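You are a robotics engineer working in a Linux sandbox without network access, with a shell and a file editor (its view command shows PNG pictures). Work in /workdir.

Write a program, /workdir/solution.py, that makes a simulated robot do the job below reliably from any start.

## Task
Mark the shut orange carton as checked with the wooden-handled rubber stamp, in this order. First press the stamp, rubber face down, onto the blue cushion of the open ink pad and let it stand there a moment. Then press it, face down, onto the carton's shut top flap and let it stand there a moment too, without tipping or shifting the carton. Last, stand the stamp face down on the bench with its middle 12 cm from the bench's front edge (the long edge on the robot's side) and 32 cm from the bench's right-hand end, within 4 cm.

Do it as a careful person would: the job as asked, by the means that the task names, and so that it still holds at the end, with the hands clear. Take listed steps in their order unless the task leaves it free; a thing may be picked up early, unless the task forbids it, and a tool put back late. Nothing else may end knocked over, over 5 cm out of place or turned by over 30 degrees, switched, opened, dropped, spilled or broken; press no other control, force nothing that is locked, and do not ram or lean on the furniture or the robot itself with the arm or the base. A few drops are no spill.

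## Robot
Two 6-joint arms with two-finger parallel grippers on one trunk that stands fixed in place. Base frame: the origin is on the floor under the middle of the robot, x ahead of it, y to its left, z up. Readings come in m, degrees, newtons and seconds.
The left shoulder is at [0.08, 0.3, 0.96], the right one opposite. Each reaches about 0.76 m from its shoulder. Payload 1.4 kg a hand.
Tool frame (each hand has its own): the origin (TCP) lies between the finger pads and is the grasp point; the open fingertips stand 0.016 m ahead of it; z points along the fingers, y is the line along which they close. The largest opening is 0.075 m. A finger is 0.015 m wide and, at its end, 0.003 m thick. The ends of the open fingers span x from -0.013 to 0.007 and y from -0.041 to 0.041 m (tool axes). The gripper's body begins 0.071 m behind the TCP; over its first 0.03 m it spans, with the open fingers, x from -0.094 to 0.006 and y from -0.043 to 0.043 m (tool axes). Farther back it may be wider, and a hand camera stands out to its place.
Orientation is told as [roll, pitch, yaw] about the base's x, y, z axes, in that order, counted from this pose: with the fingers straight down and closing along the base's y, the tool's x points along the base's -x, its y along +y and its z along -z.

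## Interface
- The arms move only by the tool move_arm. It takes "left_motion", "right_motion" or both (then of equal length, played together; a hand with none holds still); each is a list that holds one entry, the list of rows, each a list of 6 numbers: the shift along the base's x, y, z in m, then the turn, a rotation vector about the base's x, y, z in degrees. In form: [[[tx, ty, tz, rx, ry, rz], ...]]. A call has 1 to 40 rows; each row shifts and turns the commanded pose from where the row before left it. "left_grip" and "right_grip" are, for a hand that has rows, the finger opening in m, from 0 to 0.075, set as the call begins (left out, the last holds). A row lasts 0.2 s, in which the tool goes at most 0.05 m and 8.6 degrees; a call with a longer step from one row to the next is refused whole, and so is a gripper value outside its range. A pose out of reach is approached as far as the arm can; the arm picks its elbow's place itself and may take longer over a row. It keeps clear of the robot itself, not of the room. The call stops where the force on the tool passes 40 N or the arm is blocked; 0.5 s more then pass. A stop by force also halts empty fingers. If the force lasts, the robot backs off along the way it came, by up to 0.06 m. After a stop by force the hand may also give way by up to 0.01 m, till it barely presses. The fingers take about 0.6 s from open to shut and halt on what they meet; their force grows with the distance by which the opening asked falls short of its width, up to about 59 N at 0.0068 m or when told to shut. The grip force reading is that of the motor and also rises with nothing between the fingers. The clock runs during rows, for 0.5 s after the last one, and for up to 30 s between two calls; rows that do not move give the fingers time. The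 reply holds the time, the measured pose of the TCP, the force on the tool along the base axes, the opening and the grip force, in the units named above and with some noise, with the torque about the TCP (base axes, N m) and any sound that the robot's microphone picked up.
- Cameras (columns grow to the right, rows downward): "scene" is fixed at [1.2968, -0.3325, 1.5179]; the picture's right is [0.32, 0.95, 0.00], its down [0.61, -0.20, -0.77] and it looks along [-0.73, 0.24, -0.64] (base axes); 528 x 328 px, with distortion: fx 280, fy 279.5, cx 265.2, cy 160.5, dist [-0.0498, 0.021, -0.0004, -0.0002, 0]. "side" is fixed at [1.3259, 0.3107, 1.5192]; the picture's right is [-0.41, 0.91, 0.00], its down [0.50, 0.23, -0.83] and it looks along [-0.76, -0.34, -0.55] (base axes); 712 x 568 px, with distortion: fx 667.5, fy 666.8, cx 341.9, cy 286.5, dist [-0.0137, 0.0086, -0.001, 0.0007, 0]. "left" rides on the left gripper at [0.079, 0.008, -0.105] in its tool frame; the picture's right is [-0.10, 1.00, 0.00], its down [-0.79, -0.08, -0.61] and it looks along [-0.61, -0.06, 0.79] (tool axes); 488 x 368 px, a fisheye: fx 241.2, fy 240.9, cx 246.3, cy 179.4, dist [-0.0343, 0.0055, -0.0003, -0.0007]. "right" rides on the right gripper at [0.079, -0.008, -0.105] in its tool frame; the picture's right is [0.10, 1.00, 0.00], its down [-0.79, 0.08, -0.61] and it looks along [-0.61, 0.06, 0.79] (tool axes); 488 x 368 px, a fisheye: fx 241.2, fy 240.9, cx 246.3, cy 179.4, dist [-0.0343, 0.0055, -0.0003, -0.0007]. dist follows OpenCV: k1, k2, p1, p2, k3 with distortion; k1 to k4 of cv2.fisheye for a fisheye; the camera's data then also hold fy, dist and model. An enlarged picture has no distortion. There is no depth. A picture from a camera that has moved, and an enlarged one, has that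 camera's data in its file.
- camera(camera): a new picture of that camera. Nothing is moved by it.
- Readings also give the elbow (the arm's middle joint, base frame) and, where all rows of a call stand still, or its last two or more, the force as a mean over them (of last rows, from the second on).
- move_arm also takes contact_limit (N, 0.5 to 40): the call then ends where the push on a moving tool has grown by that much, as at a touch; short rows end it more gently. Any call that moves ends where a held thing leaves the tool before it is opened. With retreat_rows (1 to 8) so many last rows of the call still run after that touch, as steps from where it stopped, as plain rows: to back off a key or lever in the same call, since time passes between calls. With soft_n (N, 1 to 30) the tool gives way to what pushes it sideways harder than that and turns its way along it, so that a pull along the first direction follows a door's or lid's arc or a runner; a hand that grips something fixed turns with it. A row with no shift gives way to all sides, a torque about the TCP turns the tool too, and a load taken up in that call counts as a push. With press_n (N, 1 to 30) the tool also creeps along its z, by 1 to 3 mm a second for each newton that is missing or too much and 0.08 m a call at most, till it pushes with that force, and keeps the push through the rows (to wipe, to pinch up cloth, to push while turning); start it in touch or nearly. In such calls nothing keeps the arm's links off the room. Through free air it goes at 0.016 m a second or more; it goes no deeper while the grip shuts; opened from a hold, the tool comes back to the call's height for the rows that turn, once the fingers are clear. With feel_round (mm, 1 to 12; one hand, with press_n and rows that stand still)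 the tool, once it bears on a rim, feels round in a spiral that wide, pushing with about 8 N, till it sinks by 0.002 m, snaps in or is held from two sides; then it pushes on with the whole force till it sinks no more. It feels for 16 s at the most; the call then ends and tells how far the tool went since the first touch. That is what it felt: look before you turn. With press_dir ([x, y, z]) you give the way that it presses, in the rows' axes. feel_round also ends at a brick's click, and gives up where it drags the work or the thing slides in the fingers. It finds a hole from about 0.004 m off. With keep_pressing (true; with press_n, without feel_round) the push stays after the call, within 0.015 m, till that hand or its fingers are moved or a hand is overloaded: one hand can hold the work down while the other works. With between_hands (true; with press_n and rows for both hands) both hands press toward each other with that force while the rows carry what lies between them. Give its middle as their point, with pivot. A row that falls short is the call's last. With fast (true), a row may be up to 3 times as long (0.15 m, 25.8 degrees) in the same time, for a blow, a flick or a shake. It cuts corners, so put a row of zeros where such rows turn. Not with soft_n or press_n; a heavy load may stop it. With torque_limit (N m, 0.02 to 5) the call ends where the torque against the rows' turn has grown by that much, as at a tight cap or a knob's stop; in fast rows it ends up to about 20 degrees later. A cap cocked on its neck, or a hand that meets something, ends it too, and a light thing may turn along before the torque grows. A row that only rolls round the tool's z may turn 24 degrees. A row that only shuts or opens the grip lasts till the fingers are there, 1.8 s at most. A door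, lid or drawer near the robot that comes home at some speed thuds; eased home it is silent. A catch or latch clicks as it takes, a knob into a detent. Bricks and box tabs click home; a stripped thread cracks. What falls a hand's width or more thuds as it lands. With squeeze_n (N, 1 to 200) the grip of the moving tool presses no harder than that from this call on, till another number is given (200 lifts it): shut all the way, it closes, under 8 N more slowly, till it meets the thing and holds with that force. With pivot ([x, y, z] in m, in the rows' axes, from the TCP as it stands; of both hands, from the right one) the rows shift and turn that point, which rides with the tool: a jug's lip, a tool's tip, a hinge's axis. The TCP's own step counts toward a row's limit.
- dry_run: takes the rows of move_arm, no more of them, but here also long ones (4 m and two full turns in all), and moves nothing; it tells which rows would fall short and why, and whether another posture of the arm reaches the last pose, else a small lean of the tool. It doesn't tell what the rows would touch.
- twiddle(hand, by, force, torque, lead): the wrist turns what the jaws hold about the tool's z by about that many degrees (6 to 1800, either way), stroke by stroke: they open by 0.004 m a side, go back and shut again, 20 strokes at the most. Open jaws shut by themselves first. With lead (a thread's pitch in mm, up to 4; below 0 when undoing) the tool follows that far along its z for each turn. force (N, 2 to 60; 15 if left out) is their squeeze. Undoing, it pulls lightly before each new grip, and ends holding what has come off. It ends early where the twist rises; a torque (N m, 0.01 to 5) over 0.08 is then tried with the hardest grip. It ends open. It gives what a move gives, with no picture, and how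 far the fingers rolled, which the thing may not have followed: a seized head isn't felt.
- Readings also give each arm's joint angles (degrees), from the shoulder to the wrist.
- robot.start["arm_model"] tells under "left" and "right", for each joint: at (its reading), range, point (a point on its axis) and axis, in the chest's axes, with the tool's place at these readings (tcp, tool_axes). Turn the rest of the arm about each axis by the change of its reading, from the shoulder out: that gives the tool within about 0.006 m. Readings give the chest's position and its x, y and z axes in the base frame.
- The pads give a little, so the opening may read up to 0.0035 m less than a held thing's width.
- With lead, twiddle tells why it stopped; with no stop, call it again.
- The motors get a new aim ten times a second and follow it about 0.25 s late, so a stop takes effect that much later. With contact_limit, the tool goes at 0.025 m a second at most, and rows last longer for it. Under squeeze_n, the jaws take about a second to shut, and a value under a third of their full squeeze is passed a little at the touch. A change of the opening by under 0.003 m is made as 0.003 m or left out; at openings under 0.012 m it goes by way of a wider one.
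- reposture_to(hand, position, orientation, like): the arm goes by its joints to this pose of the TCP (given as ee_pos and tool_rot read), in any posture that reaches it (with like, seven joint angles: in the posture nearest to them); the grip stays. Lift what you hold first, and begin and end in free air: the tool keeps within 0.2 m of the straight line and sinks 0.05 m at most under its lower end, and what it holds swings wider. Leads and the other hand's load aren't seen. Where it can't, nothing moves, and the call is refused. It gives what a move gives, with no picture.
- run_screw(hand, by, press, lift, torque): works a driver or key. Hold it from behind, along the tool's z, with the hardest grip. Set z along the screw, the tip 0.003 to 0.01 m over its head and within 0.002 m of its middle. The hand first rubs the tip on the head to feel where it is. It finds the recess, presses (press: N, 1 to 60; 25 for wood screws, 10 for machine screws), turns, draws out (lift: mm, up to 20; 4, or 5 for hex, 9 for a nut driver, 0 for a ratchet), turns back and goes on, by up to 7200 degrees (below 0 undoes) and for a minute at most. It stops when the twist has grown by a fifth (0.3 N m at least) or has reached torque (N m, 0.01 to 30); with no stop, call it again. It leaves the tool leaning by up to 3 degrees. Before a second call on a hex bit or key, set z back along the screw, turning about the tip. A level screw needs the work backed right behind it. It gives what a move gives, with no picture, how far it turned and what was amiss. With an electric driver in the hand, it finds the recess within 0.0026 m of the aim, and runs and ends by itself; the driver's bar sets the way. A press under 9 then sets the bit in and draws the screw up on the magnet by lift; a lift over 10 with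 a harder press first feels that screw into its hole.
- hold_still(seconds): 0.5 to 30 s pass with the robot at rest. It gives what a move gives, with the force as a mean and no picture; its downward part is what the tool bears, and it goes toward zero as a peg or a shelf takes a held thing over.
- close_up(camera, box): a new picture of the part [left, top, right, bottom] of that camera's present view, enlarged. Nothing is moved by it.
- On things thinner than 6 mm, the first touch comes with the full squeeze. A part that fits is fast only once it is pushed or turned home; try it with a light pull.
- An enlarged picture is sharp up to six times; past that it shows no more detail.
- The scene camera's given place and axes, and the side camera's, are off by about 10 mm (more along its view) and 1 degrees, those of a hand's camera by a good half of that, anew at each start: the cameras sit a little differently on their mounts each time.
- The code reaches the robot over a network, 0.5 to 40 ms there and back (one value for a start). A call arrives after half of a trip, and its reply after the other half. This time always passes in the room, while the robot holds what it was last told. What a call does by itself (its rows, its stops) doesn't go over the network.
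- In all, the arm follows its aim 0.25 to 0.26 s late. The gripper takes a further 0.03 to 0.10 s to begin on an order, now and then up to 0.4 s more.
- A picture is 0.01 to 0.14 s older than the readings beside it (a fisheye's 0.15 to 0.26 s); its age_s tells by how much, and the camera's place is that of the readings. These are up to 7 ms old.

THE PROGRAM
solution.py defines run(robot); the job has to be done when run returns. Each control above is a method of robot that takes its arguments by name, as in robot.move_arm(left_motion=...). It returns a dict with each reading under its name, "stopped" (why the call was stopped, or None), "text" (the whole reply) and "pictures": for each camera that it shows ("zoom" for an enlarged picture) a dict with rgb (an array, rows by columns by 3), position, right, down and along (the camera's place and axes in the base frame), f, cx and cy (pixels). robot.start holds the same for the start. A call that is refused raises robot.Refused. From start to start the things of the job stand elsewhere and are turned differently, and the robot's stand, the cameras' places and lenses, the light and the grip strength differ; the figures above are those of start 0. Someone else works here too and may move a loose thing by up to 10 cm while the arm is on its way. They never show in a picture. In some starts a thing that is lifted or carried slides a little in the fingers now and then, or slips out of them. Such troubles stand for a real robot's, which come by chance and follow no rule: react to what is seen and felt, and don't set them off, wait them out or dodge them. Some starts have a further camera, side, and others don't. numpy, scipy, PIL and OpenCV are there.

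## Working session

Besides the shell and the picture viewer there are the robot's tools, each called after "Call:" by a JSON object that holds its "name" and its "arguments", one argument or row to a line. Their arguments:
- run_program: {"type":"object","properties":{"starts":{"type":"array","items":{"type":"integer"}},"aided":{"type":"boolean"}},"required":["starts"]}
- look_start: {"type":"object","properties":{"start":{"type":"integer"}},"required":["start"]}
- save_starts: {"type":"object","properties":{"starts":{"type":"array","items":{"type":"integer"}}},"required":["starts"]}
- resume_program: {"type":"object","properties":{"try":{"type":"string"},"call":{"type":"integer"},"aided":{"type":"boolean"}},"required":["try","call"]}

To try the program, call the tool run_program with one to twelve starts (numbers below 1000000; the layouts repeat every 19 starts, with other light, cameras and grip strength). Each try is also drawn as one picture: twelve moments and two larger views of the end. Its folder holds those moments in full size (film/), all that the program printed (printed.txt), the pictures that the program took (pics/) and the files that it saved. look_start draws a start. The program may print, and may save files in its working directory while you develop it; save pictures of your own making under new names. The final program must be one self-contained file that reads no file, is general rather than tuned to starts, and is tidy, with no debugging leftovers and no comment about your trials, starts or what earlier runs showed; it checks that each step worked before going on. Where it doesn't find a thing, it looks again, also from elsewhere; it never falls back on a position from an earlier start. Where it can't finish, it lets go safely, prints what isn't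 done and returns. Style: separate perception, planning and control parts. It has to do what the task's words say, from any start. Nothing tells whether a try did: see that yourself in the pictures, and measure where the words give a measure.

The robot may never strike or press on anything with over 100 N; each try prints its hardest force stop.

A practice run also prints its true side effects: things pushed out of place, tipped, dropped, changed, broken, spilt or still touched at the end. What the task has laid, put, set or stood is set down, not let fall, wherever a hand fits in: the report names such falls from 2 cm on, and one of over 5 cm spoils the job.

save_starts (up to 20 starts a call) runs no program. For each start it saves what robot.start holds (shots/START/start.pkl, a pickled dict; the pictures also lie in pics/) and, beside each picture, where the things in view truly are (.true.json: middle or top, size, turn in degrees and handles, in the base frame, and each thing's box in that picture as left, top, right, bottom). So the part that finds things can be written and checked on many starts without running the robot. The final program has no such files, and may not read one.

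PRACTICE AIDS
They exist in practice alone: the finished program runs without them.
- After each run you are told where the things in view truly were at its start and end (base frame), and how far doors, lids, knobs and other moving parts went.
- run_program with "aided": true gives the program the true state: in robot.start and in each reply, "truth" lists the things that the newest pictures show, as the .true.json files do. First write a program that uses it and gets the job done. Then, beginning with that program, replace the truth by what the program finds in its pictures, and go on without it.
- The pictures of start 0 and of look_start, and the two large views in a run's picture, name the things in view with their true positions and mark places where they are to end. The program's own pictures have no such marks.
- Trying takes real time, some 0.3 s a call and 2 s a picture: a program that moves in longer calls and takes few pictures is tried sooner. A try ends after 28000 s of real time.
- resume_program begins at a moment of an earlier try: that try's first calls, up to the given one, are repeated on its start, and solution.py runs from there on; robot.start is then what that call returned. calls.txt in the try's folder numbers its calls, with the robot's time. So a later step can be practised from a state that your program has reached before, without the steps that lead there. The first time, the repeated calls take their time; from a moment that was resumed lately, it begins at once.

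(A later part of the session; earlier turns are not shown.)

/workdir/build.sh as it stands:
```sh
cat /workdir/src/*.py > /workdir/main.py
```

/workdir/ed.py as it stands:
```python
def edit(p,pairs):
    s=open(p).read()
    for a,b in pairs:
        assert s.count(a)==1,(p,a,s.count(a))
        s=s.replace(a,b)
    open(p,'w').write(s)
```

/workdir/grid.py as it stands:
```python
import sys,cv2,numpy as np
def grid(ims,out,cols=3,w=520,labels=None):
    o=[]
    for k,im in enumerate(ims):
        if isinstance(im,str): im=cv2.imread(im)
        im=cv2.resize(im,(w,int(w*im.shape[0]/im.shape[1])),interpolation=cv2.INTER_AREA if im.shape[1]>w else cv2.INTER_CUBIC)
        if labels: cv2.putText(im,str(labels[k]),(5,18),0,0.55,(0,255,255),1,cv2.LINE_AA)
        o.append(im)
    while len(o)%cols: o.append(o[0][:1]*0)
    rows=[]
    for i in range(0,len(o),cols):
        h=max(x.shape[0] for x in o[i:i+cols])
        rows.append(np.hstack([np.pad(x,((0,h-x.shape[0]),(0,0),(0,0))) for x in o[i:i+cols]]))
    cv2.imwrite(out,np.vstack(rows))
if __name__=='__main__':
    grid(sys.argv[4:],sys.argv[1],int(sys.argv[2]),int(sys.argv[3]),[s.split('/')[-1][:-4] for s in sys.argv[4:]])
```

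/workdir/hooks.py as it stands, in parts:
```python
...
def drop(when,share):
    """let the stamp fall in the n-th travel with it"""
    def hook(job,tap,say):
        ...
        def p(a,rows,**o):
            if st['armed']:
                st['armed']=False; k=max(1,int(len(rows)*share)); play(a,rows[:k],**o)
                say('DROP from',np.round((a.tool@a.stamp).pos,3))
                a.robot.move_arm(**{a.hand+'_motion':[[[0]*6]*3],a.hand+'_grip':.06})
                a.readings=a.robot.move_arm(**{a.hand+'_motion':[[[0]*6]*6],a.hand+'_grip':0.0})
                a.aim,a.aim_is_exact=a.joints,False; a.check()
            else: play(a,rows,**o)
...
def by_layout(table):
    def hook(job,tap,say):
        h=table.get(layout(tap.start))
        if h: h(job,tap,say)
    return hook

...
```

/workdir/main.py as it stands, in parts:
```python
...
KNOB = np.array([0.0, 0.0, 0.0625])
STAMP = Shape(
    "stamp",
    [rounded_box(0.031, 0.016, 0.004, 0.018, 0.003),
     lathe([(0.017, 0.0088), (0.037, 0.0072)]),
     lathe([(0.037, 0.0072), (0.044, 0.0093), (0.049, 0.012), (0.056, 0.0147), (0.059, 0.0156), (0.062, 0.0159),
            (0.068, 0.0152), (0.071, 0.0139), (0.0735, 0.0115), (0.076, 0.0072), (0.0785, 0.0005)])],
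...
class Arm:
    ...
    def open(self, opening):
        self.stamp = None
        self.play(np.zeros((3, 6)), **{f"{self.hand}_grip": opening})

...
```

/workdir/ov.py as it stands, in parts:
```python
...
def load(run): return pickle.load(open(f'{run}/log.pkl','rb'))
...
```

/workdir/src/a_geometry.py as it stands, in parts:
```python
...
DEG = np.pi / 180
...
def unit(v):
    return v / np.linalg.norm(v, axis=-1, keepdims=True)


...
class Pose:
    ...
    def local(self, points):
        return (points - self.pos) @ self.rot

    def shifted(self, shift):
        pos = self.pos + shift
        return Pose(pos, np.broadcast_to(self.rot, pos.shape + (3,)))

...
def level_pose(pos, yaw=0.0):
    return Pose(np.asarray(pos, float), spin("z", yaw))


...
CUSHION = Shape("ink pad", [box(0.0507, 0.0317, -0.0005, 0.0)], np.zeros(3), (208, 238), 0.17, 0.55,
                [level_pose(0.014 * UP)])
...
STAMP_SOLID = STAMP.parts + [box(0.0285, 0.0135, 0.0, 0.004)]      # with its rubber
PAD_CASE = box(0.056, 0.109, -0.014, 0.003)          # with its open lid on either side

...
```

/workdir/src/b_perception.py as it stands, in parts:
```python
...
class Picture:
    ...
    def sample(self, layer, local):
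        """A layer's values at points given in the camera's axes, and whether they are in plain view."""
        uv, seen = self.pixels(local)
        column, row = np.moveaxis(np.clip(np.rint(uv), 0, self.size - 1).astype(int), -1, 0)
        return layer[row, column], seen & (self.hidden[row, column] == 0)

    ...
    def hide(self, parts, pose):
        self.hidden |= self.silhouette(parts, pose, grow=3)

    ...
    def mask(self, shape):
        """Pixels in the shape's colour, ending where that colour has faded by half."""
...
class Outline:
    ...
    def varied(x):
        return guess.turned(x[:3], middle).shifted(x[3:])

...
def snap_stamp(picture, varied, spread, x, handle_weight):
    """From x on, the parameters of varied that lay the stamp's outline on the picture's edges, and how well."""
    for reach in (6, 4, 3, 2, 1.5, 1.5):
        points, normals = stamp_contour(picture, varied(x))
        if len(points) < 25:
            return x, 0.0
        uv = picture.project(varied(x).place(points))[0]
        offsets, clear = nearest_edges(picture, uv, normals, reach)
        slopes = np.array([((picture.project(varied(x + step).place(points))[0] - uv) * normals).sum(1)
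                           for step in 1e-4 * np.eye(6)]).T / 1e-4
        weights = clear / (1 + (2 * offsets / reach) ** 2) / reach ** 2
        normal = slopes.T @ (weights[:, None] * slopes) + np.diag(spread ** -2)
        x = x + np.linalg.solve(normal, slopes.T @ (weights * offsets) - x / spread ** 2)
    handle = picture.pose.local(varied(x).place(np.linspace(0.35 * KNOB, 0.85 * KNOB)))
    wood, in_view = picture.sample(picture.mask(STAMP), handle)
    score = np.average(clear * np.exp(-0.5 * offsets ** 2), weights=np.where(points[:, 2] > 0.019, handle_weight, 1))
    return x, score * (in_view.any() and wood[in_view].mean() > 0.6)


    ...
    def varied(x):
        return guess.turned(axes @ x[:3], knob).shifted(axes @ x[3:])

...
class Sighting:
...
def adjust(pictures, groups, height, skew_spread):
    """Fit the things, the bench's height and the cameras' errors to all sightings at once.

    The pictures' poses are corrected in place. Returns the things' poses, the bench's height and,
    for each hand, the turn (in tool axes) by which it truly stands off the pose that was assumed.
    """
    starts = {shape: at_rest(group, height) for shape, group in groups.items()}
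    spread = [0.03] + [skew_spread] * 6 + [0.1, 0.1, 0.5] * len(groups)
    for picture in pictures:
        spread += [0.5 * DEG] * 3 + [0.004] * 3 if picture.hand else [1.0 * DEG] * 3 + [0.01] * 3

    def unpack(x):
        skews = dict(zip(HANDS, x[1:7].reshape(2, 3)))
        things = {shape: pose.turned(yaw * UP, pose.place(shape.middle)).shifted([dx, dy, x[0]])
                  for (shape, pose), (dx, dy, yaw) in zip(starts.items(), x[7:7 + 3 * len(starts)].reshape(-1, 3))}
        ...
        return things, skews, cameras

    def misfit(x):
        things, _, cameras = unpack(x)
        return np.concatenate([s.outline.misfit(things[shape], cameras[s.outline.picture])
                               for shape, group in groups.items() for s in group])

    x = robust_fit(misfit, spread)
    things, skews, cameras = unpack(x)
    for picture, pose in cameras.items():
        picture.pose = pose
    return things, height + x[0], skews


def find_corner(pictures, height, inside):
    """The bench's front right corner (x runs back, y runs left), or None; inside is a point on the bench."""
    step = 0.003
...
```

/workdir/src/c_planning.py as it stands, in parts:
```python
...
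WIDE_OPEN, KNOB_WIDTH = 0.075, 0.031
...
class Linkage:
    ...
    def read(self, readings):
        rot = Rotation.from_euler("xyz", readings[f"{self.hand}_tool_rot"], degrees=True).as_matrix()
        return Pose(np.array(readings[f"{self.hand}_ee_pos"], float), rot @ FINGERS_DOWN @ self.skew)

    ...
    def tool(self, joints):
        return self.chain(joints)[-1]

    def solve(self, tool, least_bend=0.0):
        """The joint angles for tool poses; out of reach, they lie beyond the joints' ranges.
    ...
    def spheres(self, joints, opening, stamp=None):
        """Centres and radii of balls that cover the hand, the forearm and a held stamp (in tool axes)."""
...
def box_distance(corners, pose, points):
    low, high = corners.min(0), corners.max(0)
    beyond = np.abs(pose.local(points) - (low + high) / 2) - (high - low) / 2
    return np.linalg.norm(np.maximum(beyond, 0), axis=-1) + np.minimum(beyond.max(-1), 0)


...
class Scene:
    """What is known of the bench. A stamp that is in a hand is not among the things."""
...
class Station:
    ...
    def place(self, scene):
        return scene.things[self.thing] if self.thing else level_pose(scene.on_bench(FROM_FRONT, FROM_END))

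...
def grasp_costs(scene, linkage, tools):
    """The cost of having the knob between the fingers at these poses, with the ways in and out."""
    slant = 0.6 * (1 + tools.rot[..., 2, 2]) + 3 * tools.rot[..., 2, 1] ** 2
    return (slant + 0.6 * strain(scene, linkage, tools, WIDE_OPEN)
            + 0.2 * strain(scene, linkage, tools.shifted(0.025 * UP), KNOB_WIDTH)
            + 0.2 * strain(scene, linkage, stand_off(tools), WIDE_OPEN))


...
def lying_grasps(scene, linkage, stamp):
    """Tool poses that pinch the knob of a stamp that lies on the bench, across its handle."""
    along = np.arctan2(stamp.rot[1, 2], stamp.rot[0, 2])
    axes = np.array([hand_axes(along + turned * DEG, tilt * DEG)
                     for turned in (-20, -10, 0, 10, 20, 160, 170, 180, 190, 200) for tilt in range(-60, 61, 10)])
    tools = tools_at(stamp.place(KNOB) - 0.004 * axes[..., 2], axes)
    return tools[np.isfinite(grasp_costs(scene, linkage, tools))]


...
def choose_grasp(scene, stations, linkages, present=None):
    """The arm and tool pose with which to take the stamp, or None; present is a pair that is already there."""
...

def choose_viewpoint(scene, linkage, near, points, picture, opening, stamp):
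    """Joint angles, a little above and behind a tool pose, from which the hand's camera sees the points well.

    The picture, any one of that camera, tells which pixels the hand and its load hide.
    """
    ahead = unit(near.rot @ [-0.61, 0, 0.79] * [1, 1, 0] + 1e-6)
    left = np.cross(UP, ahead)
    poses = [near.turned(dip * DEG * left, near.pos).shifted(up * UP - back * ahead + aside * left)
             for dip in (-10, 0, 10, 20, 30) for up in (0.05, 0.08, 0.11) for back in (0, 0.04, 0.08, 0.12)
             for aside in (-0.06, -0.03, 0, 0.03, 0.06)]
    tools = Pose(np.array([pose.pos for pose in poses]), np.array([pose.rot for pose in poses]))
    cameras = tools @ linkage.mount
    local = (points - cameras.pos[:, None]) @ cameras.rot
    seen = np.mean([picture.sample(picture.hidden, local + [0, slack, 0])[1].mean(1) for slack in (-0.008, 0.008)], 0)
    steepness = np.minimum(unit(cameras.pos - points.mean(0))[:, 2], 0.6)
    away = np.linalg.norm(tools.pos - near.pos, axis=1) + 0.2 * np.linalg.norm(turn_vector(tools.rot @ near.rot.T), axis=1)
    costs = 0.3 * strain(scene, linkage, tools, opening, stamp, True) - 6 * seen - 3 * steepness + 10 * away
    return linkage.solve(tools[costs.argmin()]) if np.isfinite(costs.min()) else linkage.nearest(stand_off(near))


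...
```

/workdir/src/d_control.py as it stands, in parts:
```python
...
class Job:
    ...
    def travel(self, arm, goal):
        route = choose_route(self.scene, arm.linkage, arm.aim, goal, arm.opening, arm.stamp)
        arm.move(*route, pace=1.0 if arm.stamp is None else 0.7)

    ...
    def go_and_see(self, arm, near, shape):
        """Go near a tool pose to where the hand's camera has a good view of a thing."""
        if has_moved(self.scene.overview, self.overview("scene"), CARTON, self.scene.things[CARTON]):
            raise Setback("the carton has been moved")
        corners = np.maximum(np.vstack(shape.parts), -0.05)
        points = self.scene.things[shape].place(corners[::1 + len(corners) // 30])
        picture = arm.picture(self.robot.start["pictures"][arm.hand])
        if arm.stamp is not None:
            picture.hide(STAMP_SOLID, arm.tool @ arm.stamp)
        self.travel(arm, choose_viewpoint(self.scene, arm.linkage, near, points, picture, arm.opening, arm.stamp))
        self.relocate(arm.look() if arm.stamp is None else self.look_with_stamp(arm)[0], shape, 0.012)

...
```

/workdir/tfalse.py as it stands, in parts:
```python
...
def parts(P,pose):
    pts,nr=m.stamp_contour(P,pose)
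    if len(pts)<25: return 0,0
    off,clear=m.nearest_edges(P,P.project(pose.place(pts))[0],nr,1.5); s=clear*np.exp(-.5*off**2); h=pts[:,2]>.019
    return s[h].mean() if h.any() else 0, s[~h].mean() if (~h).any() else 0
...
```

```bash
cd /workdir && sed -n '/^\[101/,$p' runs/018_start9/trace.txt | grep -v "few\|glance" | cut -c1-200 | head -24; python ov.py 018_start9:104,140,178,194
```

```text
[101 174.6] survey h 0.7574 corner [ 366.1 -316. ] -0.5 {'ink pad': (array([645.7,  32.7]), 59, 0), 'carton': (array([ 553.2, -161.4]), 90, 0), 'stamp': (array([430.9, -93.7]), -152, 108)} [array([ 1.
[101 174.6] grasp ('right tilt 50 q [-35.  38. 118. -23.  70. -16.]', 9.3)
[104 199.2]   track stamp NONE 0.39
[104 199.2] Setback: the stamp isn't where it was.
[137 256.8] survey h 0.7586 corner [ 366.1 -316. ] -0.5 {'ink pad': (array([645.5,  31.7]), 59, 0), 'carton': (array([ 553.2, -162.2]), 90, 0), 'stamp': (array([430.2, -95.5]), -150, 108)} [array([ 1.
[137 256.8] grasp ('right tilt 50 q [-34.  38. 119. -23.  72. -15.]', 9.3)
[140 267.9]   track stamp NONE 0.4
[140 267.9] Setback: the stamp isn't where it was.
[173 325.8] survey h 0.7588 corner [ 366.1 -316. ] -0.5 {'ink pad': (array([646.4,  32.6]), 59, 0), 'carton': (array([ 554.2, -161.4]), 0, 0), 'stamp': (array([ 435.7, -100.5]), -140, 108)} [array([ 1
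[173 325.8] grasp ('right tilt 50 q [-32.  37. 121. -26.  81.  -7.]', 10.2)
[176 340.9]   track stamp d [0.5 1.  0.8] rot [ 0.1 -0.5 -1.7] lean 107.6 sc 0.58 | vs truth [ 4.6 -1.7  0.8] yaw 1 truetilt 108 knob [ 22.4 -61.   92.1]
[178 344.8]   track stamp NONE 0.0
[178 344.8] Setback: the stamp isn't where it was.
[191 369.9] survey h 0.757 corner [ 366.1 -316. ] -0.5 {'ink pad': (array([646.,  32.]), 58, 0), 'carton': (array([ 552.6, -162.3]), 90, 0), 'stamp': (array([ 432.9, -102. ]), -140, 108)} [array([ 1.4
[191 369.9] grasp ('right tilt 50 q [-32.  37. 122. -27.  80.  -6.]', 10.0)
[194 381.7]   track stamp NONE 0.5
[194 381.7] Setback: the stamp isn't where it was.
[227 441.9] survey h 0.7581 corner [ 366.1 -316. ] -0.5 {'ink pad': (array([646.1,  32.3]), 59, 0), 'carton': (array([ 554.1, -161.8]), 90, 0), 'stamp': (array([ 441.7, -118.8]), 144, 90)} [array([ 1.
[227 441.9] grasp ('right tilt 50 q [-28.  37. 123. -28.  95.   6.]', 12.7)
[230 457.1]   track stamp NONE 0.0
[230 457.1] Setback: the stamp isn't where it was.
[263 517.4] survey h 0.7579 corner [ 366.1 -316. ] -0.5 {'ink pad': (array([645.9,  32.3]), 59, 0), 'carton': (array([ 553.6, -161.6]), 0, 0), 'stamp': (array([ 440. , -112.5]), -130, 108)} [array([ 1
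[263 517.4] grasp ('right tilt 50 q [-29.  37. 123. -29.  90.   2.]', 11.8)
[266 532.7]   track stamp NONE 0.29
```

View /workdir/v/a.png

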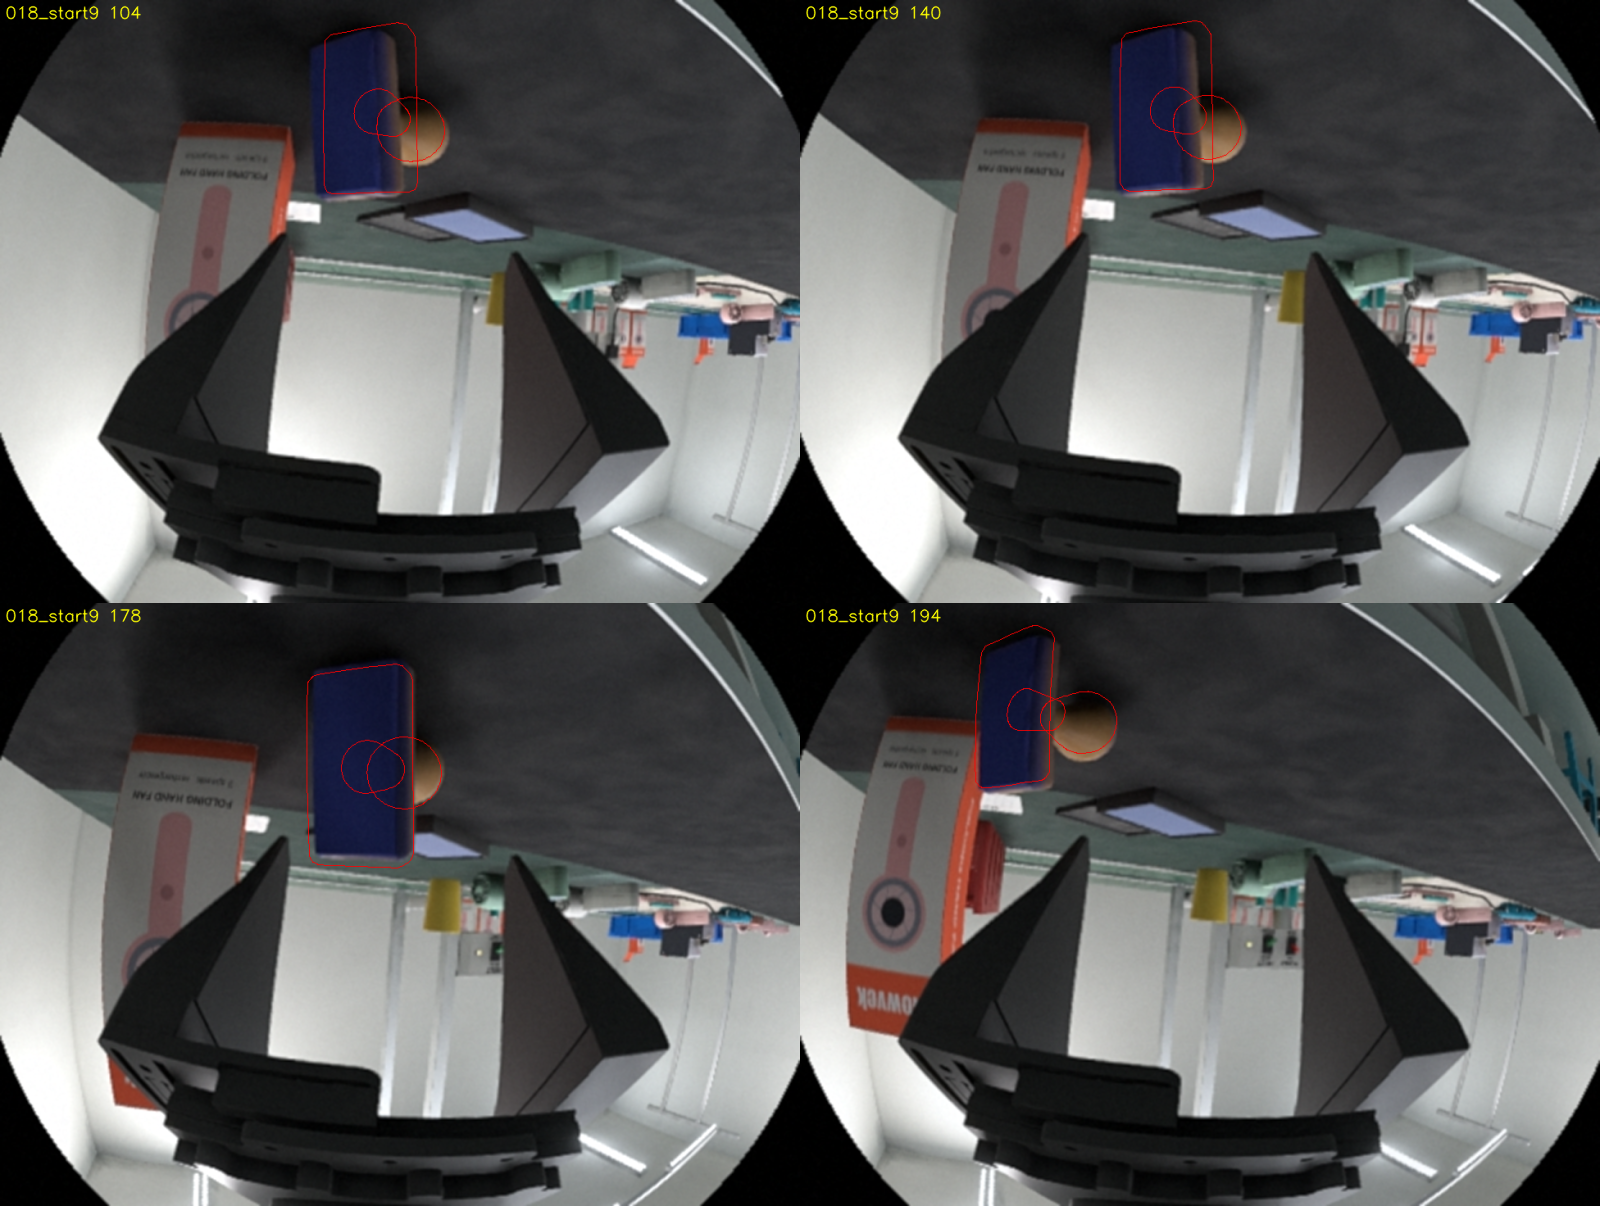

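```bash
cd /workdir && python - <<'EOF'
from ed import edit
edit('src/c_planning.py',[
('''    """Tool poses that pinch the knob of a stamp that lies on the bench, across its handle."""''',
 '''    """Tool poses that pinch the knob of a lying stamp, with the hand and its camera's view clear of the block."""'''),
('''    return tools[np.isfinite(grasp_costs(scene, linkage, tools))]
''','''    centres, radii = linkage.spheres(linkage.solve(tools), WIDE_OPEN)
    view = np.linspace(stamp.place(KNOB), (tools @ linkage.mount).pos, 20, axis=1)
    clear = ((box_distance(STAMP.parts[0], stamp, centres) - radii).min(-1) > 0) \\
        & (box_distance(STAMP.parts[0], stamp, view).min(-1) > 0.003)
    return tools[clear & np.isfinite(grasp_costs(scene, linkage, tools))]
'''),
])
EOF
sh build.sh; cat > t9b.py <<'EOF'
import pickle,main as m,numpy as np,time
things,h,corner,clutter,Ls,_=pickle.load(open('/tmp/s9.pkl','rb'))
things={[s for s in m.SHAPES if s.name==k.name][0]:v for k,v in things.items()}
sc=m.Scene(things,h,corner,clutter)
r=m.choose_grasp(sc,[m.MARK,m.PUT_AWAY],Ls); print(r and (r[0].hand,np.round(r[0].solve(r[1])/m.DEG),r[2]))
things[m.CUSHION]=things[m.CUSHION].shifted([1,0,0]); sc.clutter=None
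for ri in (2,3):
    for y in (.2,.1,0,-.06):
        row=[]
        for x in (.4,.48,.56,.64):
            s=''
            for yaw in range(0,360,30):
                p=m.level_pose([0,0,h],0)@m.STAMP.rests[ri]; a=np.arctan2(p.rot[1,2],p.rot[0,2])
                p=m.level_pose([0,0,h],yaw*m.DEG-a)@m.STAMP.rests[ri]; k=p.place(m.KNOB); p=p.shifted([x-k[0],y-k[1],0])
                n=[len(m.lying_grasps(sc,L,p).pos) for L in Ls]; s+='.' if not sum(n) else 'B' if min(n) else 'L' if n[0] else 'R'
            row.append(s)
        print(ri,y,row)
EOF
python t9b.py
```

```text
None
2 0.2 ['LBBBLLBBBBBL', 'LLLLLLBBBBLL', 'LLLLLLLLLLLL', 'LL.LLLLLL...']
2 0.1 ['BBBBBBBBBBBB', 'BBBBLBBBBBBL', 'LLLLLLBBBBLL', '...LLLLLL...']
2 0 ['BBBBBBBBBBBB', 'BBBBBBBBBBBB', 'BBRLLBBBR..B', '....LBBR....']
2 -0.06 ['BBBBBBBBBBBB', 'BBBBBBBBBBBB', '...LBB......', '............']
3 0.2 ['LLLLLLBBBBBL', 'LLLLLLBBBBLL', 'L.LLLLLLLLLL', '...LLLLLL...']
3 0.1 ['LLLLLBBBBBBB', 'LLLLLBBBBBBL', '...LLLBBBR..', '...LLLLLL...']
3 0 ['BBBBBBBBBBBB', '.LLLBBBBBBR.', '...LLBBBR...', '....LBBR....']
3 -0.06 ['BBBBBBBBBBBB', '..BBBBBBRR..', '...LBB......', '............']
```

```bash
cd /workdir && python ov.py 017_start3:61,66,71,83
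```

```text
(no output)
```

View /workdir/v/a.png

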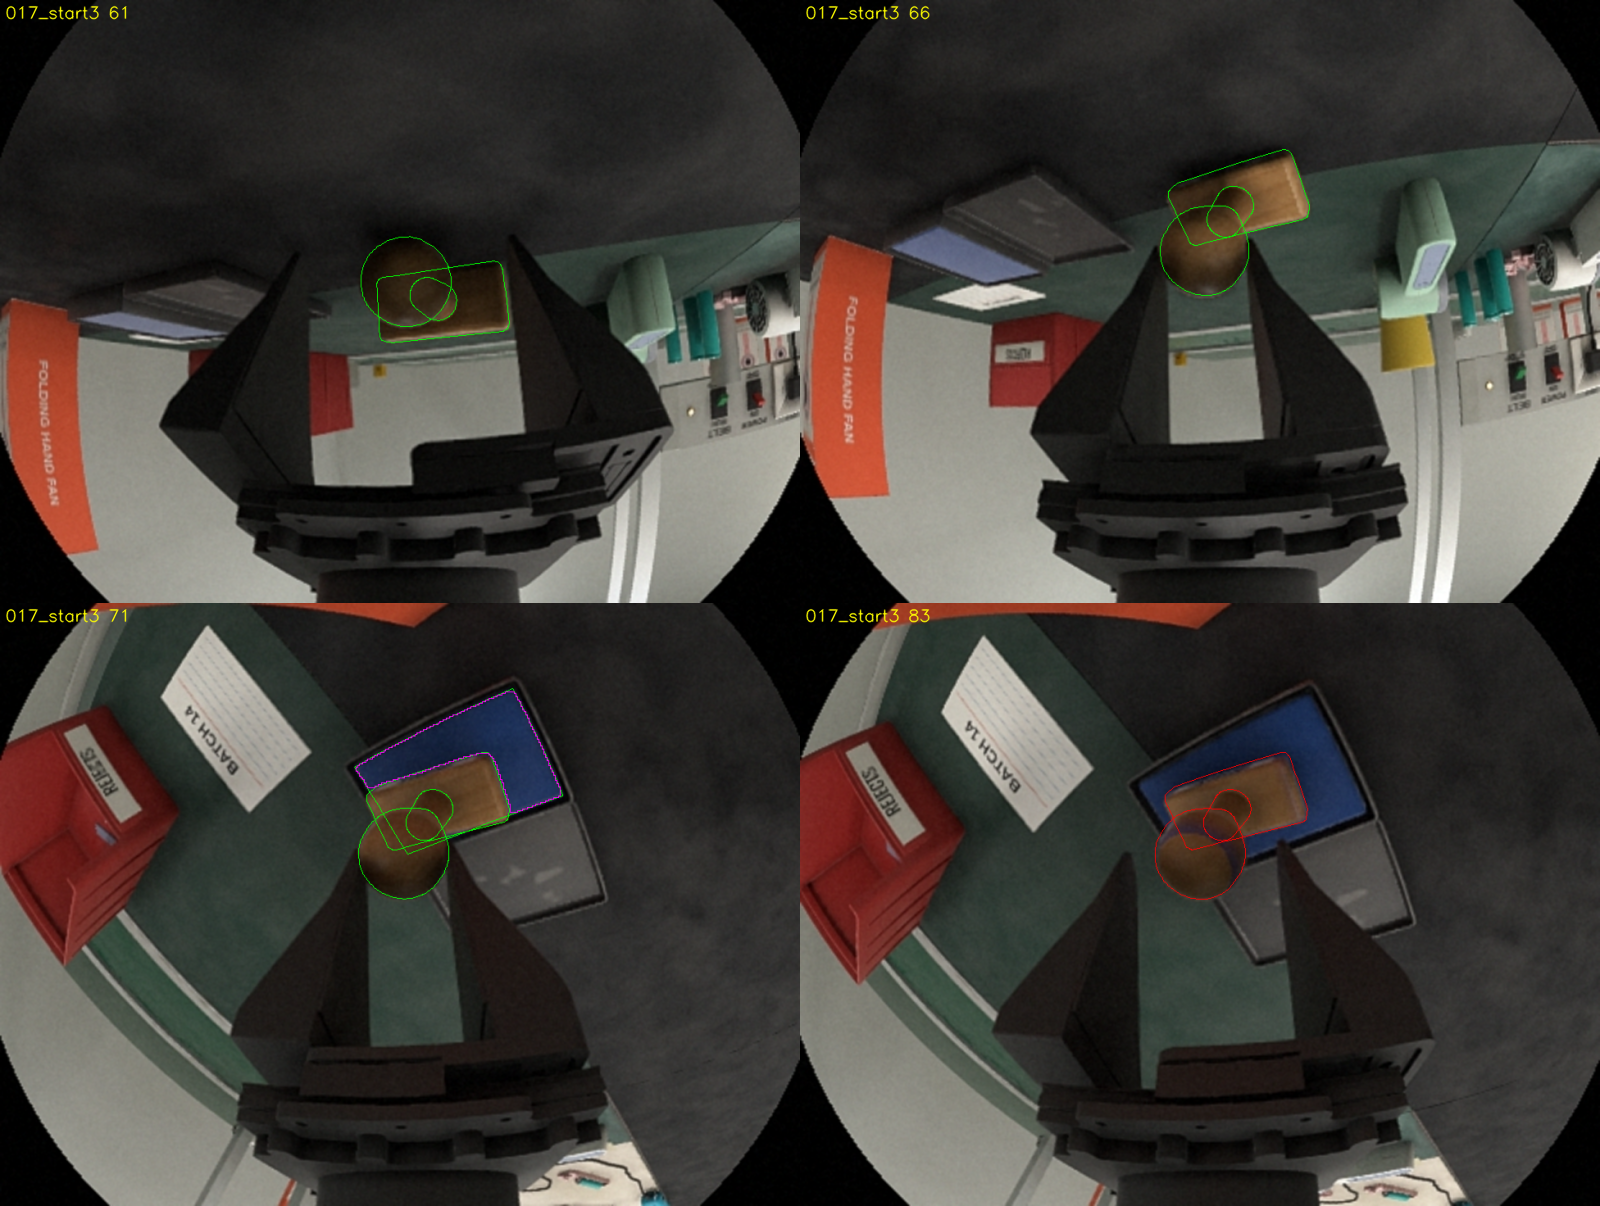

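```bash
cd /workdir && python - <<'EOF'
from ed import edit
edit('src/b_perception.py',[
('''    handle = picture.pose.local(varied(x).place(np.linspace(0.35 * KNOB, 0.85 * KNOB)))
    wood, in_view = picture.sample(picture.mask(STAMP), handle)
''','''    wood, in_view = picture.sample(picture.mask(STAMP), picture.pose.local(varied(x).place(STAMP_WOOD)))
'''),
('wood[in_view].mean() > 0.6)','wood[in_view].mean() > 0.5)'),
])
edit('src/a_geometry.py',[
('''PAD_CASE =''','''STAMP_WOOD = np.vstack([np.linspace(0.35 * KNOB, KNOB, 40), np.linspace([-0.025, 0, 0.018], [0.025, 0, 0.018], 25)])
PAD_CASE =''')])
edit('src/c_planning.py',[
('stamp.place(KNOB) - 0.004 * axes[..., 2]','stamp.place(KNOB) - 0.002 * axes[..., 2]'),
('''    steepness = np.minimum(unit(cameras.pos - points.mean(0))[:, 2], 0.6)
''','''    steepness = np.minimum(unit(cameras.pos - points.mean(0))[:, 2], steep)
'''),
('def choose_viewpoint(scene, linkage, near, points, picture, opening, stamp):','def choose_viewpoint(scene, linkage, near, points, steep, picture, opening, stamp):'),
('''    The picture, any one of that camera, tells which pixels the hand and its load hide.
''','''    A steeper view counts as better up to a sine of steep. The picture, any one of that camera, tells which
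    pixels the hand and its load hide.
'''),
])
edit('src/b_perception.py',[
('''    things, skews, cameras = unpack(x)
    for picture, pose in cameras.items():
        picture.pose = pose
''','''    things, skews, cameras = unpack(x)
    for picture, pose in cameras.items():
        picture.pose = pose
    if STAMP in things and CUSHION in things and things[STAMP].pos[2] < height + 0.1:
        over = things[CUSHION].local(things[STAMP].place(np.outer([0, 1], KNOB)))
        if (np.abs(over[:, :2]) < [0.056, 0.04]).all(1).any():
            things[STAMP] = things[STAMP].shifted(CUSHION.rests[0].pos)
'''),
('''    for each hand, the turn (in tool axes) by which it truly stands off the pose that was assumed.
''','''    for each hand, the turn (in tool axes) by which it truly stands off the pose that was assumed.
    A stamp that is found where the pad is, is raised onto it.
''')])
edit('src/d_control.py',[
('''        self.travel(arm, choose_viewpoint(self.scene, arm.linkage, near, points, picture, arm.opening, arm.stamp))
''','''        steep = 0.6 if self.scene.things[shape].lean < 45 * DEG else 0.85
        self.travel(arm, choose_viewpoint(self.scene, arm.linkage, near, points, steep, picture, arm.opening, arm.stamp))
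''')])
s=open('hooks.py').read().replace("np.round((a.tool@a.stamp).pos,3)","np.round(1000*(a.tool@a.stamp).pos)"); open('hooks.py','w').write(s)
EOF
sh build.sh; python -c "import main"
cat > solution.py <<'EOF'
import sys; sys.path.insert(0,'/workdir')
import devrun, hooks, main as m
def run(robot):
    devrun.run(robot, hook=hooks.by_layout({3:hooks.drop(1,.1), 10:hooks.drop(2,.25), 13:hooks.drop(1,.5), 16:hooks.drop(2,.3)}))
EOF
```

```text
(no output)
```

Call:
{"name": "run_program", "arguments": {
  "starts": [3,10,13,16],
  "aided": true
}}

```text
start 3: the program ran to its end; ended at 282 s after 161 calls; force stops 0; side effects: none; picture: runs/019_start3/film.png
truly, at the start (base frame, m): rubber stamp middle [0.587, 0.186, 0.799], turned -79.0 degrees; ink pad top [0.511, 0.006, 0.774], turned -7.0 degrees; carton flap middle [0.447, -0.11, 0.95], turned to -0.0 degrees (shut 0.0, open 150.0); packing bench top [0.61, 0.05, 0.76], turned -90.0 degrees; fan carton middle [0.45, -0.11, 0.855], turned -90.0 degrees; trim strip middle [0.615, 0.29, 0.801], turned 0.0 degrees; finished hand fan middle [0.626, 0.29, 0.783], turned 0.0 degrees; trim strip middle [0.615, 0.465, 0.801], turned 0.0 degrees; finished hand fan middle [0.626, 0.465, 0.783], turned 0.0 degrees; batch card middle [0.62, -0.12, 0.76], turned -90.0 degrees; ink pad middle [0.516, 0.042, 0.768], turned -7.0 degrees; fan head middle [0.714, 0.29, 0.788], turned to 0.0 degrees (shut 0.0, open 80.0); fan head middle [0.714, 0.465, 0.788], turned to 0.0 degrees (shut 0.0, open 80.0); battery cell middle [0.755, 0.395, 0.792], turned -90.0 degrees; battery cell middle [0.782, 0.388, 0.792], turned -90.0 degrees; handle shell middle [0.765, 0.475, 0.766], turned -86.0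 degrees
truly, at the end (base frame, m): rubber stamp middle [0.383, 0.06, 0.799], turned 18.0 degrees; ink pad top [0.511, 0.006, 0.774], turned -7.0 degrees; carton flap middle [0.447, -0.11, 0.95], turned to -0.0 degrees (shut 0.0, open 150.0); packing bench top [0.61, 0.05, 0.76], turned -90.0 degrees; fan carton middle [0.45, -0.11, 0.855], turned -90.0 degrees; trim strip middle [0.615, 0.465, 0.801], turned 0.0 degrees
truly, parts that move: carton flap turns from 0 (shut) to 150 (open) degrees: -0 at the start, -0 to -0 on the way, -0 at the end; fan head turns from 0 (shut) to 80 (open) degrees: 0 at the start, 0 to 0 on the way, 0 at the end; fan head turns from 0 (shut) to 80 (open) degrees: 0 at the start, 0 to 0 on the way, 0 at the end; fan head turns from 0 (shut) to 80 (open) degrees: 0 at the start, 0 to 0 on the way, 0 at the end; fan impeller turns from 0 (shut) to 360 (open) degrees: 0 at the start, 0 to 0 on the way, 0 at the end; top pedestal drawer slides from 0 (shut) to 455 (open) mm: 0 at the start, 0 to 0 on the way, 0 at the end
[36] DROP from [583. 184. 809.]
[38] Setback: the stamp has slipped out of the fingers.
[73] Setback: the left arm can't reach far enough.
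[161] The carton is stamped, and the stamp stands at its place.
[161] END t 281.7 cpu 36.1

start 10: the program ran to its end; ended at 351 s after 201 calls; force stops 0; side effects: none; picture: runs/019_start10/film.png
truly, at the start (base frame, m): rubber stamp middle [0.487, 0.192, 0.799], turned 16.0 degrees; ink pad top [0.546, -0.019, 0.774], turned -68.0 degrees; carton flap middle [0.447, -0.16, 0.95], turned to -0.0 degrees (shut 0.0, open 150.0); packing bench top [0.61, 0.0, 0.76], turned -90.0 degrees; fan carton middle [0.45, -0.16, 0.855], turned -90.0 degrees; trim strip middle [0.615, 0.24, 0.801], turned 0.0 degrees; trim strip middle [0.615, 0.415, 0.801], turned 0.0 degrees; finished hand fan middle [0.626, 0.24, 0.783], turned 0.0 degrees; finished hand fan middle [0.626, 0.415, 0.783], turned 0.0 degrees; batch card middle [0.62, -0.17, 0.76], turned -90.0 degrees; fan head middle [0.714, 0.24, 0.788], turned to 0.0 degrees (shut 0.0, open 80.0); fan impeller middle [0.715, 0.233, 0.788], turned to 0.0 degrees (shut 0.0, open 360.0); fan impeller middle [0.715, 0.408, 0.788], turned to 0.0 degrees (shut 0.0, open 360.0); ink pad middle [0.58, -0.006, 0.768], turned -68.0 degrees; fan head middle [0.714, 0.415, 0.788], turned to 0.0 degrees (shut 0.0, open 80.0); battery cell middle [0.755, 0.345, 0.792], turned -90.0 degrees
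truly, at the end (base frame, m): rubber stamp middle [0.385, 0.009, 0.799], turned -91.0 degrees; ink pad top [0.546, -0.02, 0.774], turned -68.0 degrees; carton flap middle [0.447, -0.16, 0.95], turned to -0.0 degrees (shut 0.0, open 150.0); packing bench top [0.61, 0.0, 0.76], turned -90.0 degrees; fan carton middle [0.45, -0.16, 0.855], turned -90.0 degrees; trim strip middle [0.615, 0.415, 0.801], turned 0.0 degrees
truly, parts that move: carton flap turns from 0 (shut) to 150 (open) degrees: -0 at the start, -0 to -0 on the way, -0 at the end; fan head turns from 0 (shut) to 80 (open) degrees: 0 at the start, 0 to 0 on the way, 0 at the end; fan impeller turns from 0 (shut) to 360 (open) degrees: 0 at the start, 0 to 0 on the way, 0 at the end; fan impeller turns from 0 (shut) to 360 (open) degrees: 0 at the start, 0 to 0 on the way, 0 at the end; fan head turns from 0 (shut) to 80 (open) degrees: 0 at the start, 0 to 0 on the way, 0 at the end; fan impeller turns from 0 (shut) to 360 (open) degrees: 0 at the start, 0 to 0 on the way, 0 at the end; fan head turns from 0 (shut) to 80 (open) degrees: 0 at the start, 0 to 0 on the way, 0 at the end; middle pedestal drawer slides from 0 (shut) to 455 (open) mm: 0 at the start, 0 to 0 on the way, 0 at the end
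[56] DROP from [494.  10. 868.]
[57] SOUND heard: thud
[58] Setback: the stamp has slipped out of the fingers.
[79] Setback: the stamp isn't where it was.
[111] Setback: the left arm can't reach far enough.
[201] The carton is stamped, and the stamp stands at its place.
[201] END t 351.1 cpu 47.1

start 13: the program ran to its end; ended at 384 s after 221 calls; force stops 0; side effects: none; picture: runs/019_start13/film.png
truly, at the start (base frame, m): rubber stamp middle [0.516, 0.205, 0.799], turned -13.0 degrees; ink pad top [0.67, 0.066, 0.774], turned 8.0 degrees; carton flap middle [0.497, -0.16, 0.95], turned to -0.0 degrees (shut 0.0, open 150.0); packing bench top [0.66, 0.0, 0.76], turned -90.0 degrees; fan carton middle [0.5, -0.16, 0.855], turned -90.0 degrees; trim strip middle [0.665, 0.24, 0.801], turned 0.0 degrees; trim strip middle [0.665, 0.415, 0.801], turned 0.0 degrees; finished hand fan middle [0.676, 0.24, 0.783], turned 0.0 degrees; finished hand fan middle [0.676, 0.415, 0.783], turned 0.0 degrees; batch card middle [0.67, -0.17, 0.76], turned -90.0 degrees; ink pad middle [0.665, 0.102, 0.768], turned 8.0 degrees; fan head middle [0.764, 0.24, 0.788], turned to 0.0 degrees (shut 0.0, open 80.0); fan impeller middle [0.765, 0.233, 0.788], turned to 0.0 degrees (shut 0.0, open 360.0); fan impeller middle [0.765, 0.408, 0.788], turned to 0.0 degrees (shut 0.0, open 360.0); fan head middle [0.764, 0.415, 0.788], turned to 0.0 degrees (shut 0.0, open 80.0); battery cell middle [0.805, 0.345, 0.792], turned -90.0 degrees
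truly, at the end (base frame, m): rubber stamp middle [0.428, -0.011, 0.799], turned 40.0 degrees; ink pad top [0.67, 0.066, 0.774], turned 8.0 degrees; carton flap middle [0.498, -0.16, 0.95], turned to -0.0 degrees (shut 0.0, open 150.0); packing bench top [0.66, 0.0, 0.76], turned -90.0 degrees; fan carton middle [0.5, -0.16, 0.855], turned -90.0 degrees
truly, parts that move: carton flap turns from 0 (shut) to 150 (open) degrees: -0 at the start, -0 to -0 on the way, -0 at the end; fan head turns from 0 (shut) to 80 (open) degrees: 0 at the start, 0 to 0 on the way, 0 at the end; fan impeller turns from 0 (shut) to 360 (open) degrees: 0 at the start, 0 to 0 on the way, 0 at the end; fan impeller turns from 0 (shut) to 360 (open) degrees: 0 at the start, 0 to 0 on the way, 0 at the end; fan head turns from 0 (shut) to 80 (open) degrees: 0 at the start, 0 to 0 on the way, 0 at the end; fan impeller turns from 0 (shut) to 360 (open) degrees: 0 at the start, 0 to 0 on the way, 0 at the end; fan head turns from 0 (shut) to 80 (open) degrees: 0 at the start, 0 to 0 on the way, 0 at the end; fan button slides from 0 (shut) to 1 (open) mm: -0 at the start, -0 to -0 on the way, -0 at the end
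[37] DROP from [587. 119. 826.]
[39] Setback: the stamp has slipped out of the fingers.
[83] Setback: the left arm can't reach far enough.
[140] Setback: the left arm can't reach far enough.
[221] The carton is stamped, and the stamp stands at its place.
[221] END t 383.4 cpu 57.3

start 16: the program ran to its end; ended at 729 s after 395 calls; force stops 0; side effects: stamp tipped; picture: runs/019_start16/film.png
truly, at the start (base frame, m): rubber stamp middle [0.513, 0.177, 0.799], turned -32.0 degrees; ink pad top [0.516, 0.088, 0.774], turned -172.0 degrees; carton flap middle [0.447, -0.16, 0.95], turned to -0.0 degrees (shut 0.0, open 150.0); packing bench top [0.61, 0.0, 0.76], turned -90.0 degrees; fan carton middle [0.45, -0.16, 0.855], turned -90.0 degrees; trim strip middle [0.615, 0.24, 0.801], turned 0.0 degrees; finished hand fan middle [0.626, 0.24, 0.783], turned 0.0 degrees; trim strip middle [0.615, 0.415, 0.801], turned 0.0 degrees; fan button middle [0.642, 0.252, 0.784], slid to -0.0 (shut 0.0, open 0.001); finished hand fan middle [0.626, 0.415, 0.783], turned 0.0 degrees; ink pad middle [0.521, 0.052, 0.768], turned -172.0 degrees; batch card middle [0.62, -0.17, 0.76], turned -90.0 degrees; fan head middle [0.714, 0.24, 0.788], turned to 0.0 degrees (shut 0.0, open 80.0); fan head middle [0.714, 0.415, 0.788], turned to 0.0 degrees (shut 0.0, open 80.0); battery cell middle [0.755, 0.345, 0.792], turned -90.0 degrees; battery cell middle [0.782, 0.338, 0.792], turned -90.0 degrees
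truly, at the end (base frame, m): rubber stamp middle [0.349, 0.088, 0.782], turned 176.0 degrees; ink pad top [0.516, 0.088, 0.774], turned -172.0 degrees; carton flap middle [0.447, -0.16, 0.95], turned to -0.0 degrees (shut 0.0, open 150.0); packing bench top [0.61, 0.0, 0.76], turned -90.0 degrees; fan carton middle [0.45, -0.16, 0.855], turned -90.0 degrees; trim strip middle [0.615, 0.415, 0.801], turned 0.0 degrees
truly, parts that move: carton flap turns from 0 (shut) to 150 (open) degrees: -0 at the start, -0 to -0 on the way, -0 at the end; fan button slides from 0 (shut) to 1 (open) mm: -0 at the start, -0 to -0 on the way, -0 at the end; fan head turns from 0 (shut) to 80 (open) degrees: 0 at the start, 0 to 0 on the way, 0 at the end; fan head turns from 0 (shut) to 80 (open) degrees: 0 at the start, 0 to 0 on the way, 0 at the end; fan head turns from 0 (shut) to 80 (open) degrees: 0 at the start, 0 to 0 on the way, 0 at the end; fan impeller turns from 0 (shut) to 360 (open) degrees: 0 at the start, 0 to 0 on the way, 0 at the end; top pedestal drawer slides from 0 (shut) to 455 (open) mm: 0 at the start, 0 to 0 on the way, 0 at the end
[56] DROP from [524.  89. 887.]
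[57] SOUND heard: thud
[58] Setback: the stamp has slipped out of the fingers.
[110] STOPPED stopped in row 10 (right hand): the held thing left the tool; the commanded pose is now the measured one
[110] Setback: the right arm was stopped: stopped in row 10 (right hand): the held thing left the tool; the commanded pose is now the measured one.
[111] Setback: the stamp has slipped out of the fingers.
[161] Setback: the fingers have missed the knob.
[199] Setback: the stamp isn't where it was.
[235] Setback: the stamp isn't where it was.
[271] Setback: the stamp isn't where it was.
[307] Setback: the stamp isn't where it was.
[356] Setback: the fingers have missed the knob.
[394] Setback: the stamp isn't where it was.
[395] Not done: stamp the carton; stand the stamp at its place on the bench.
[395] END t 728.6 cpu 118.4
```

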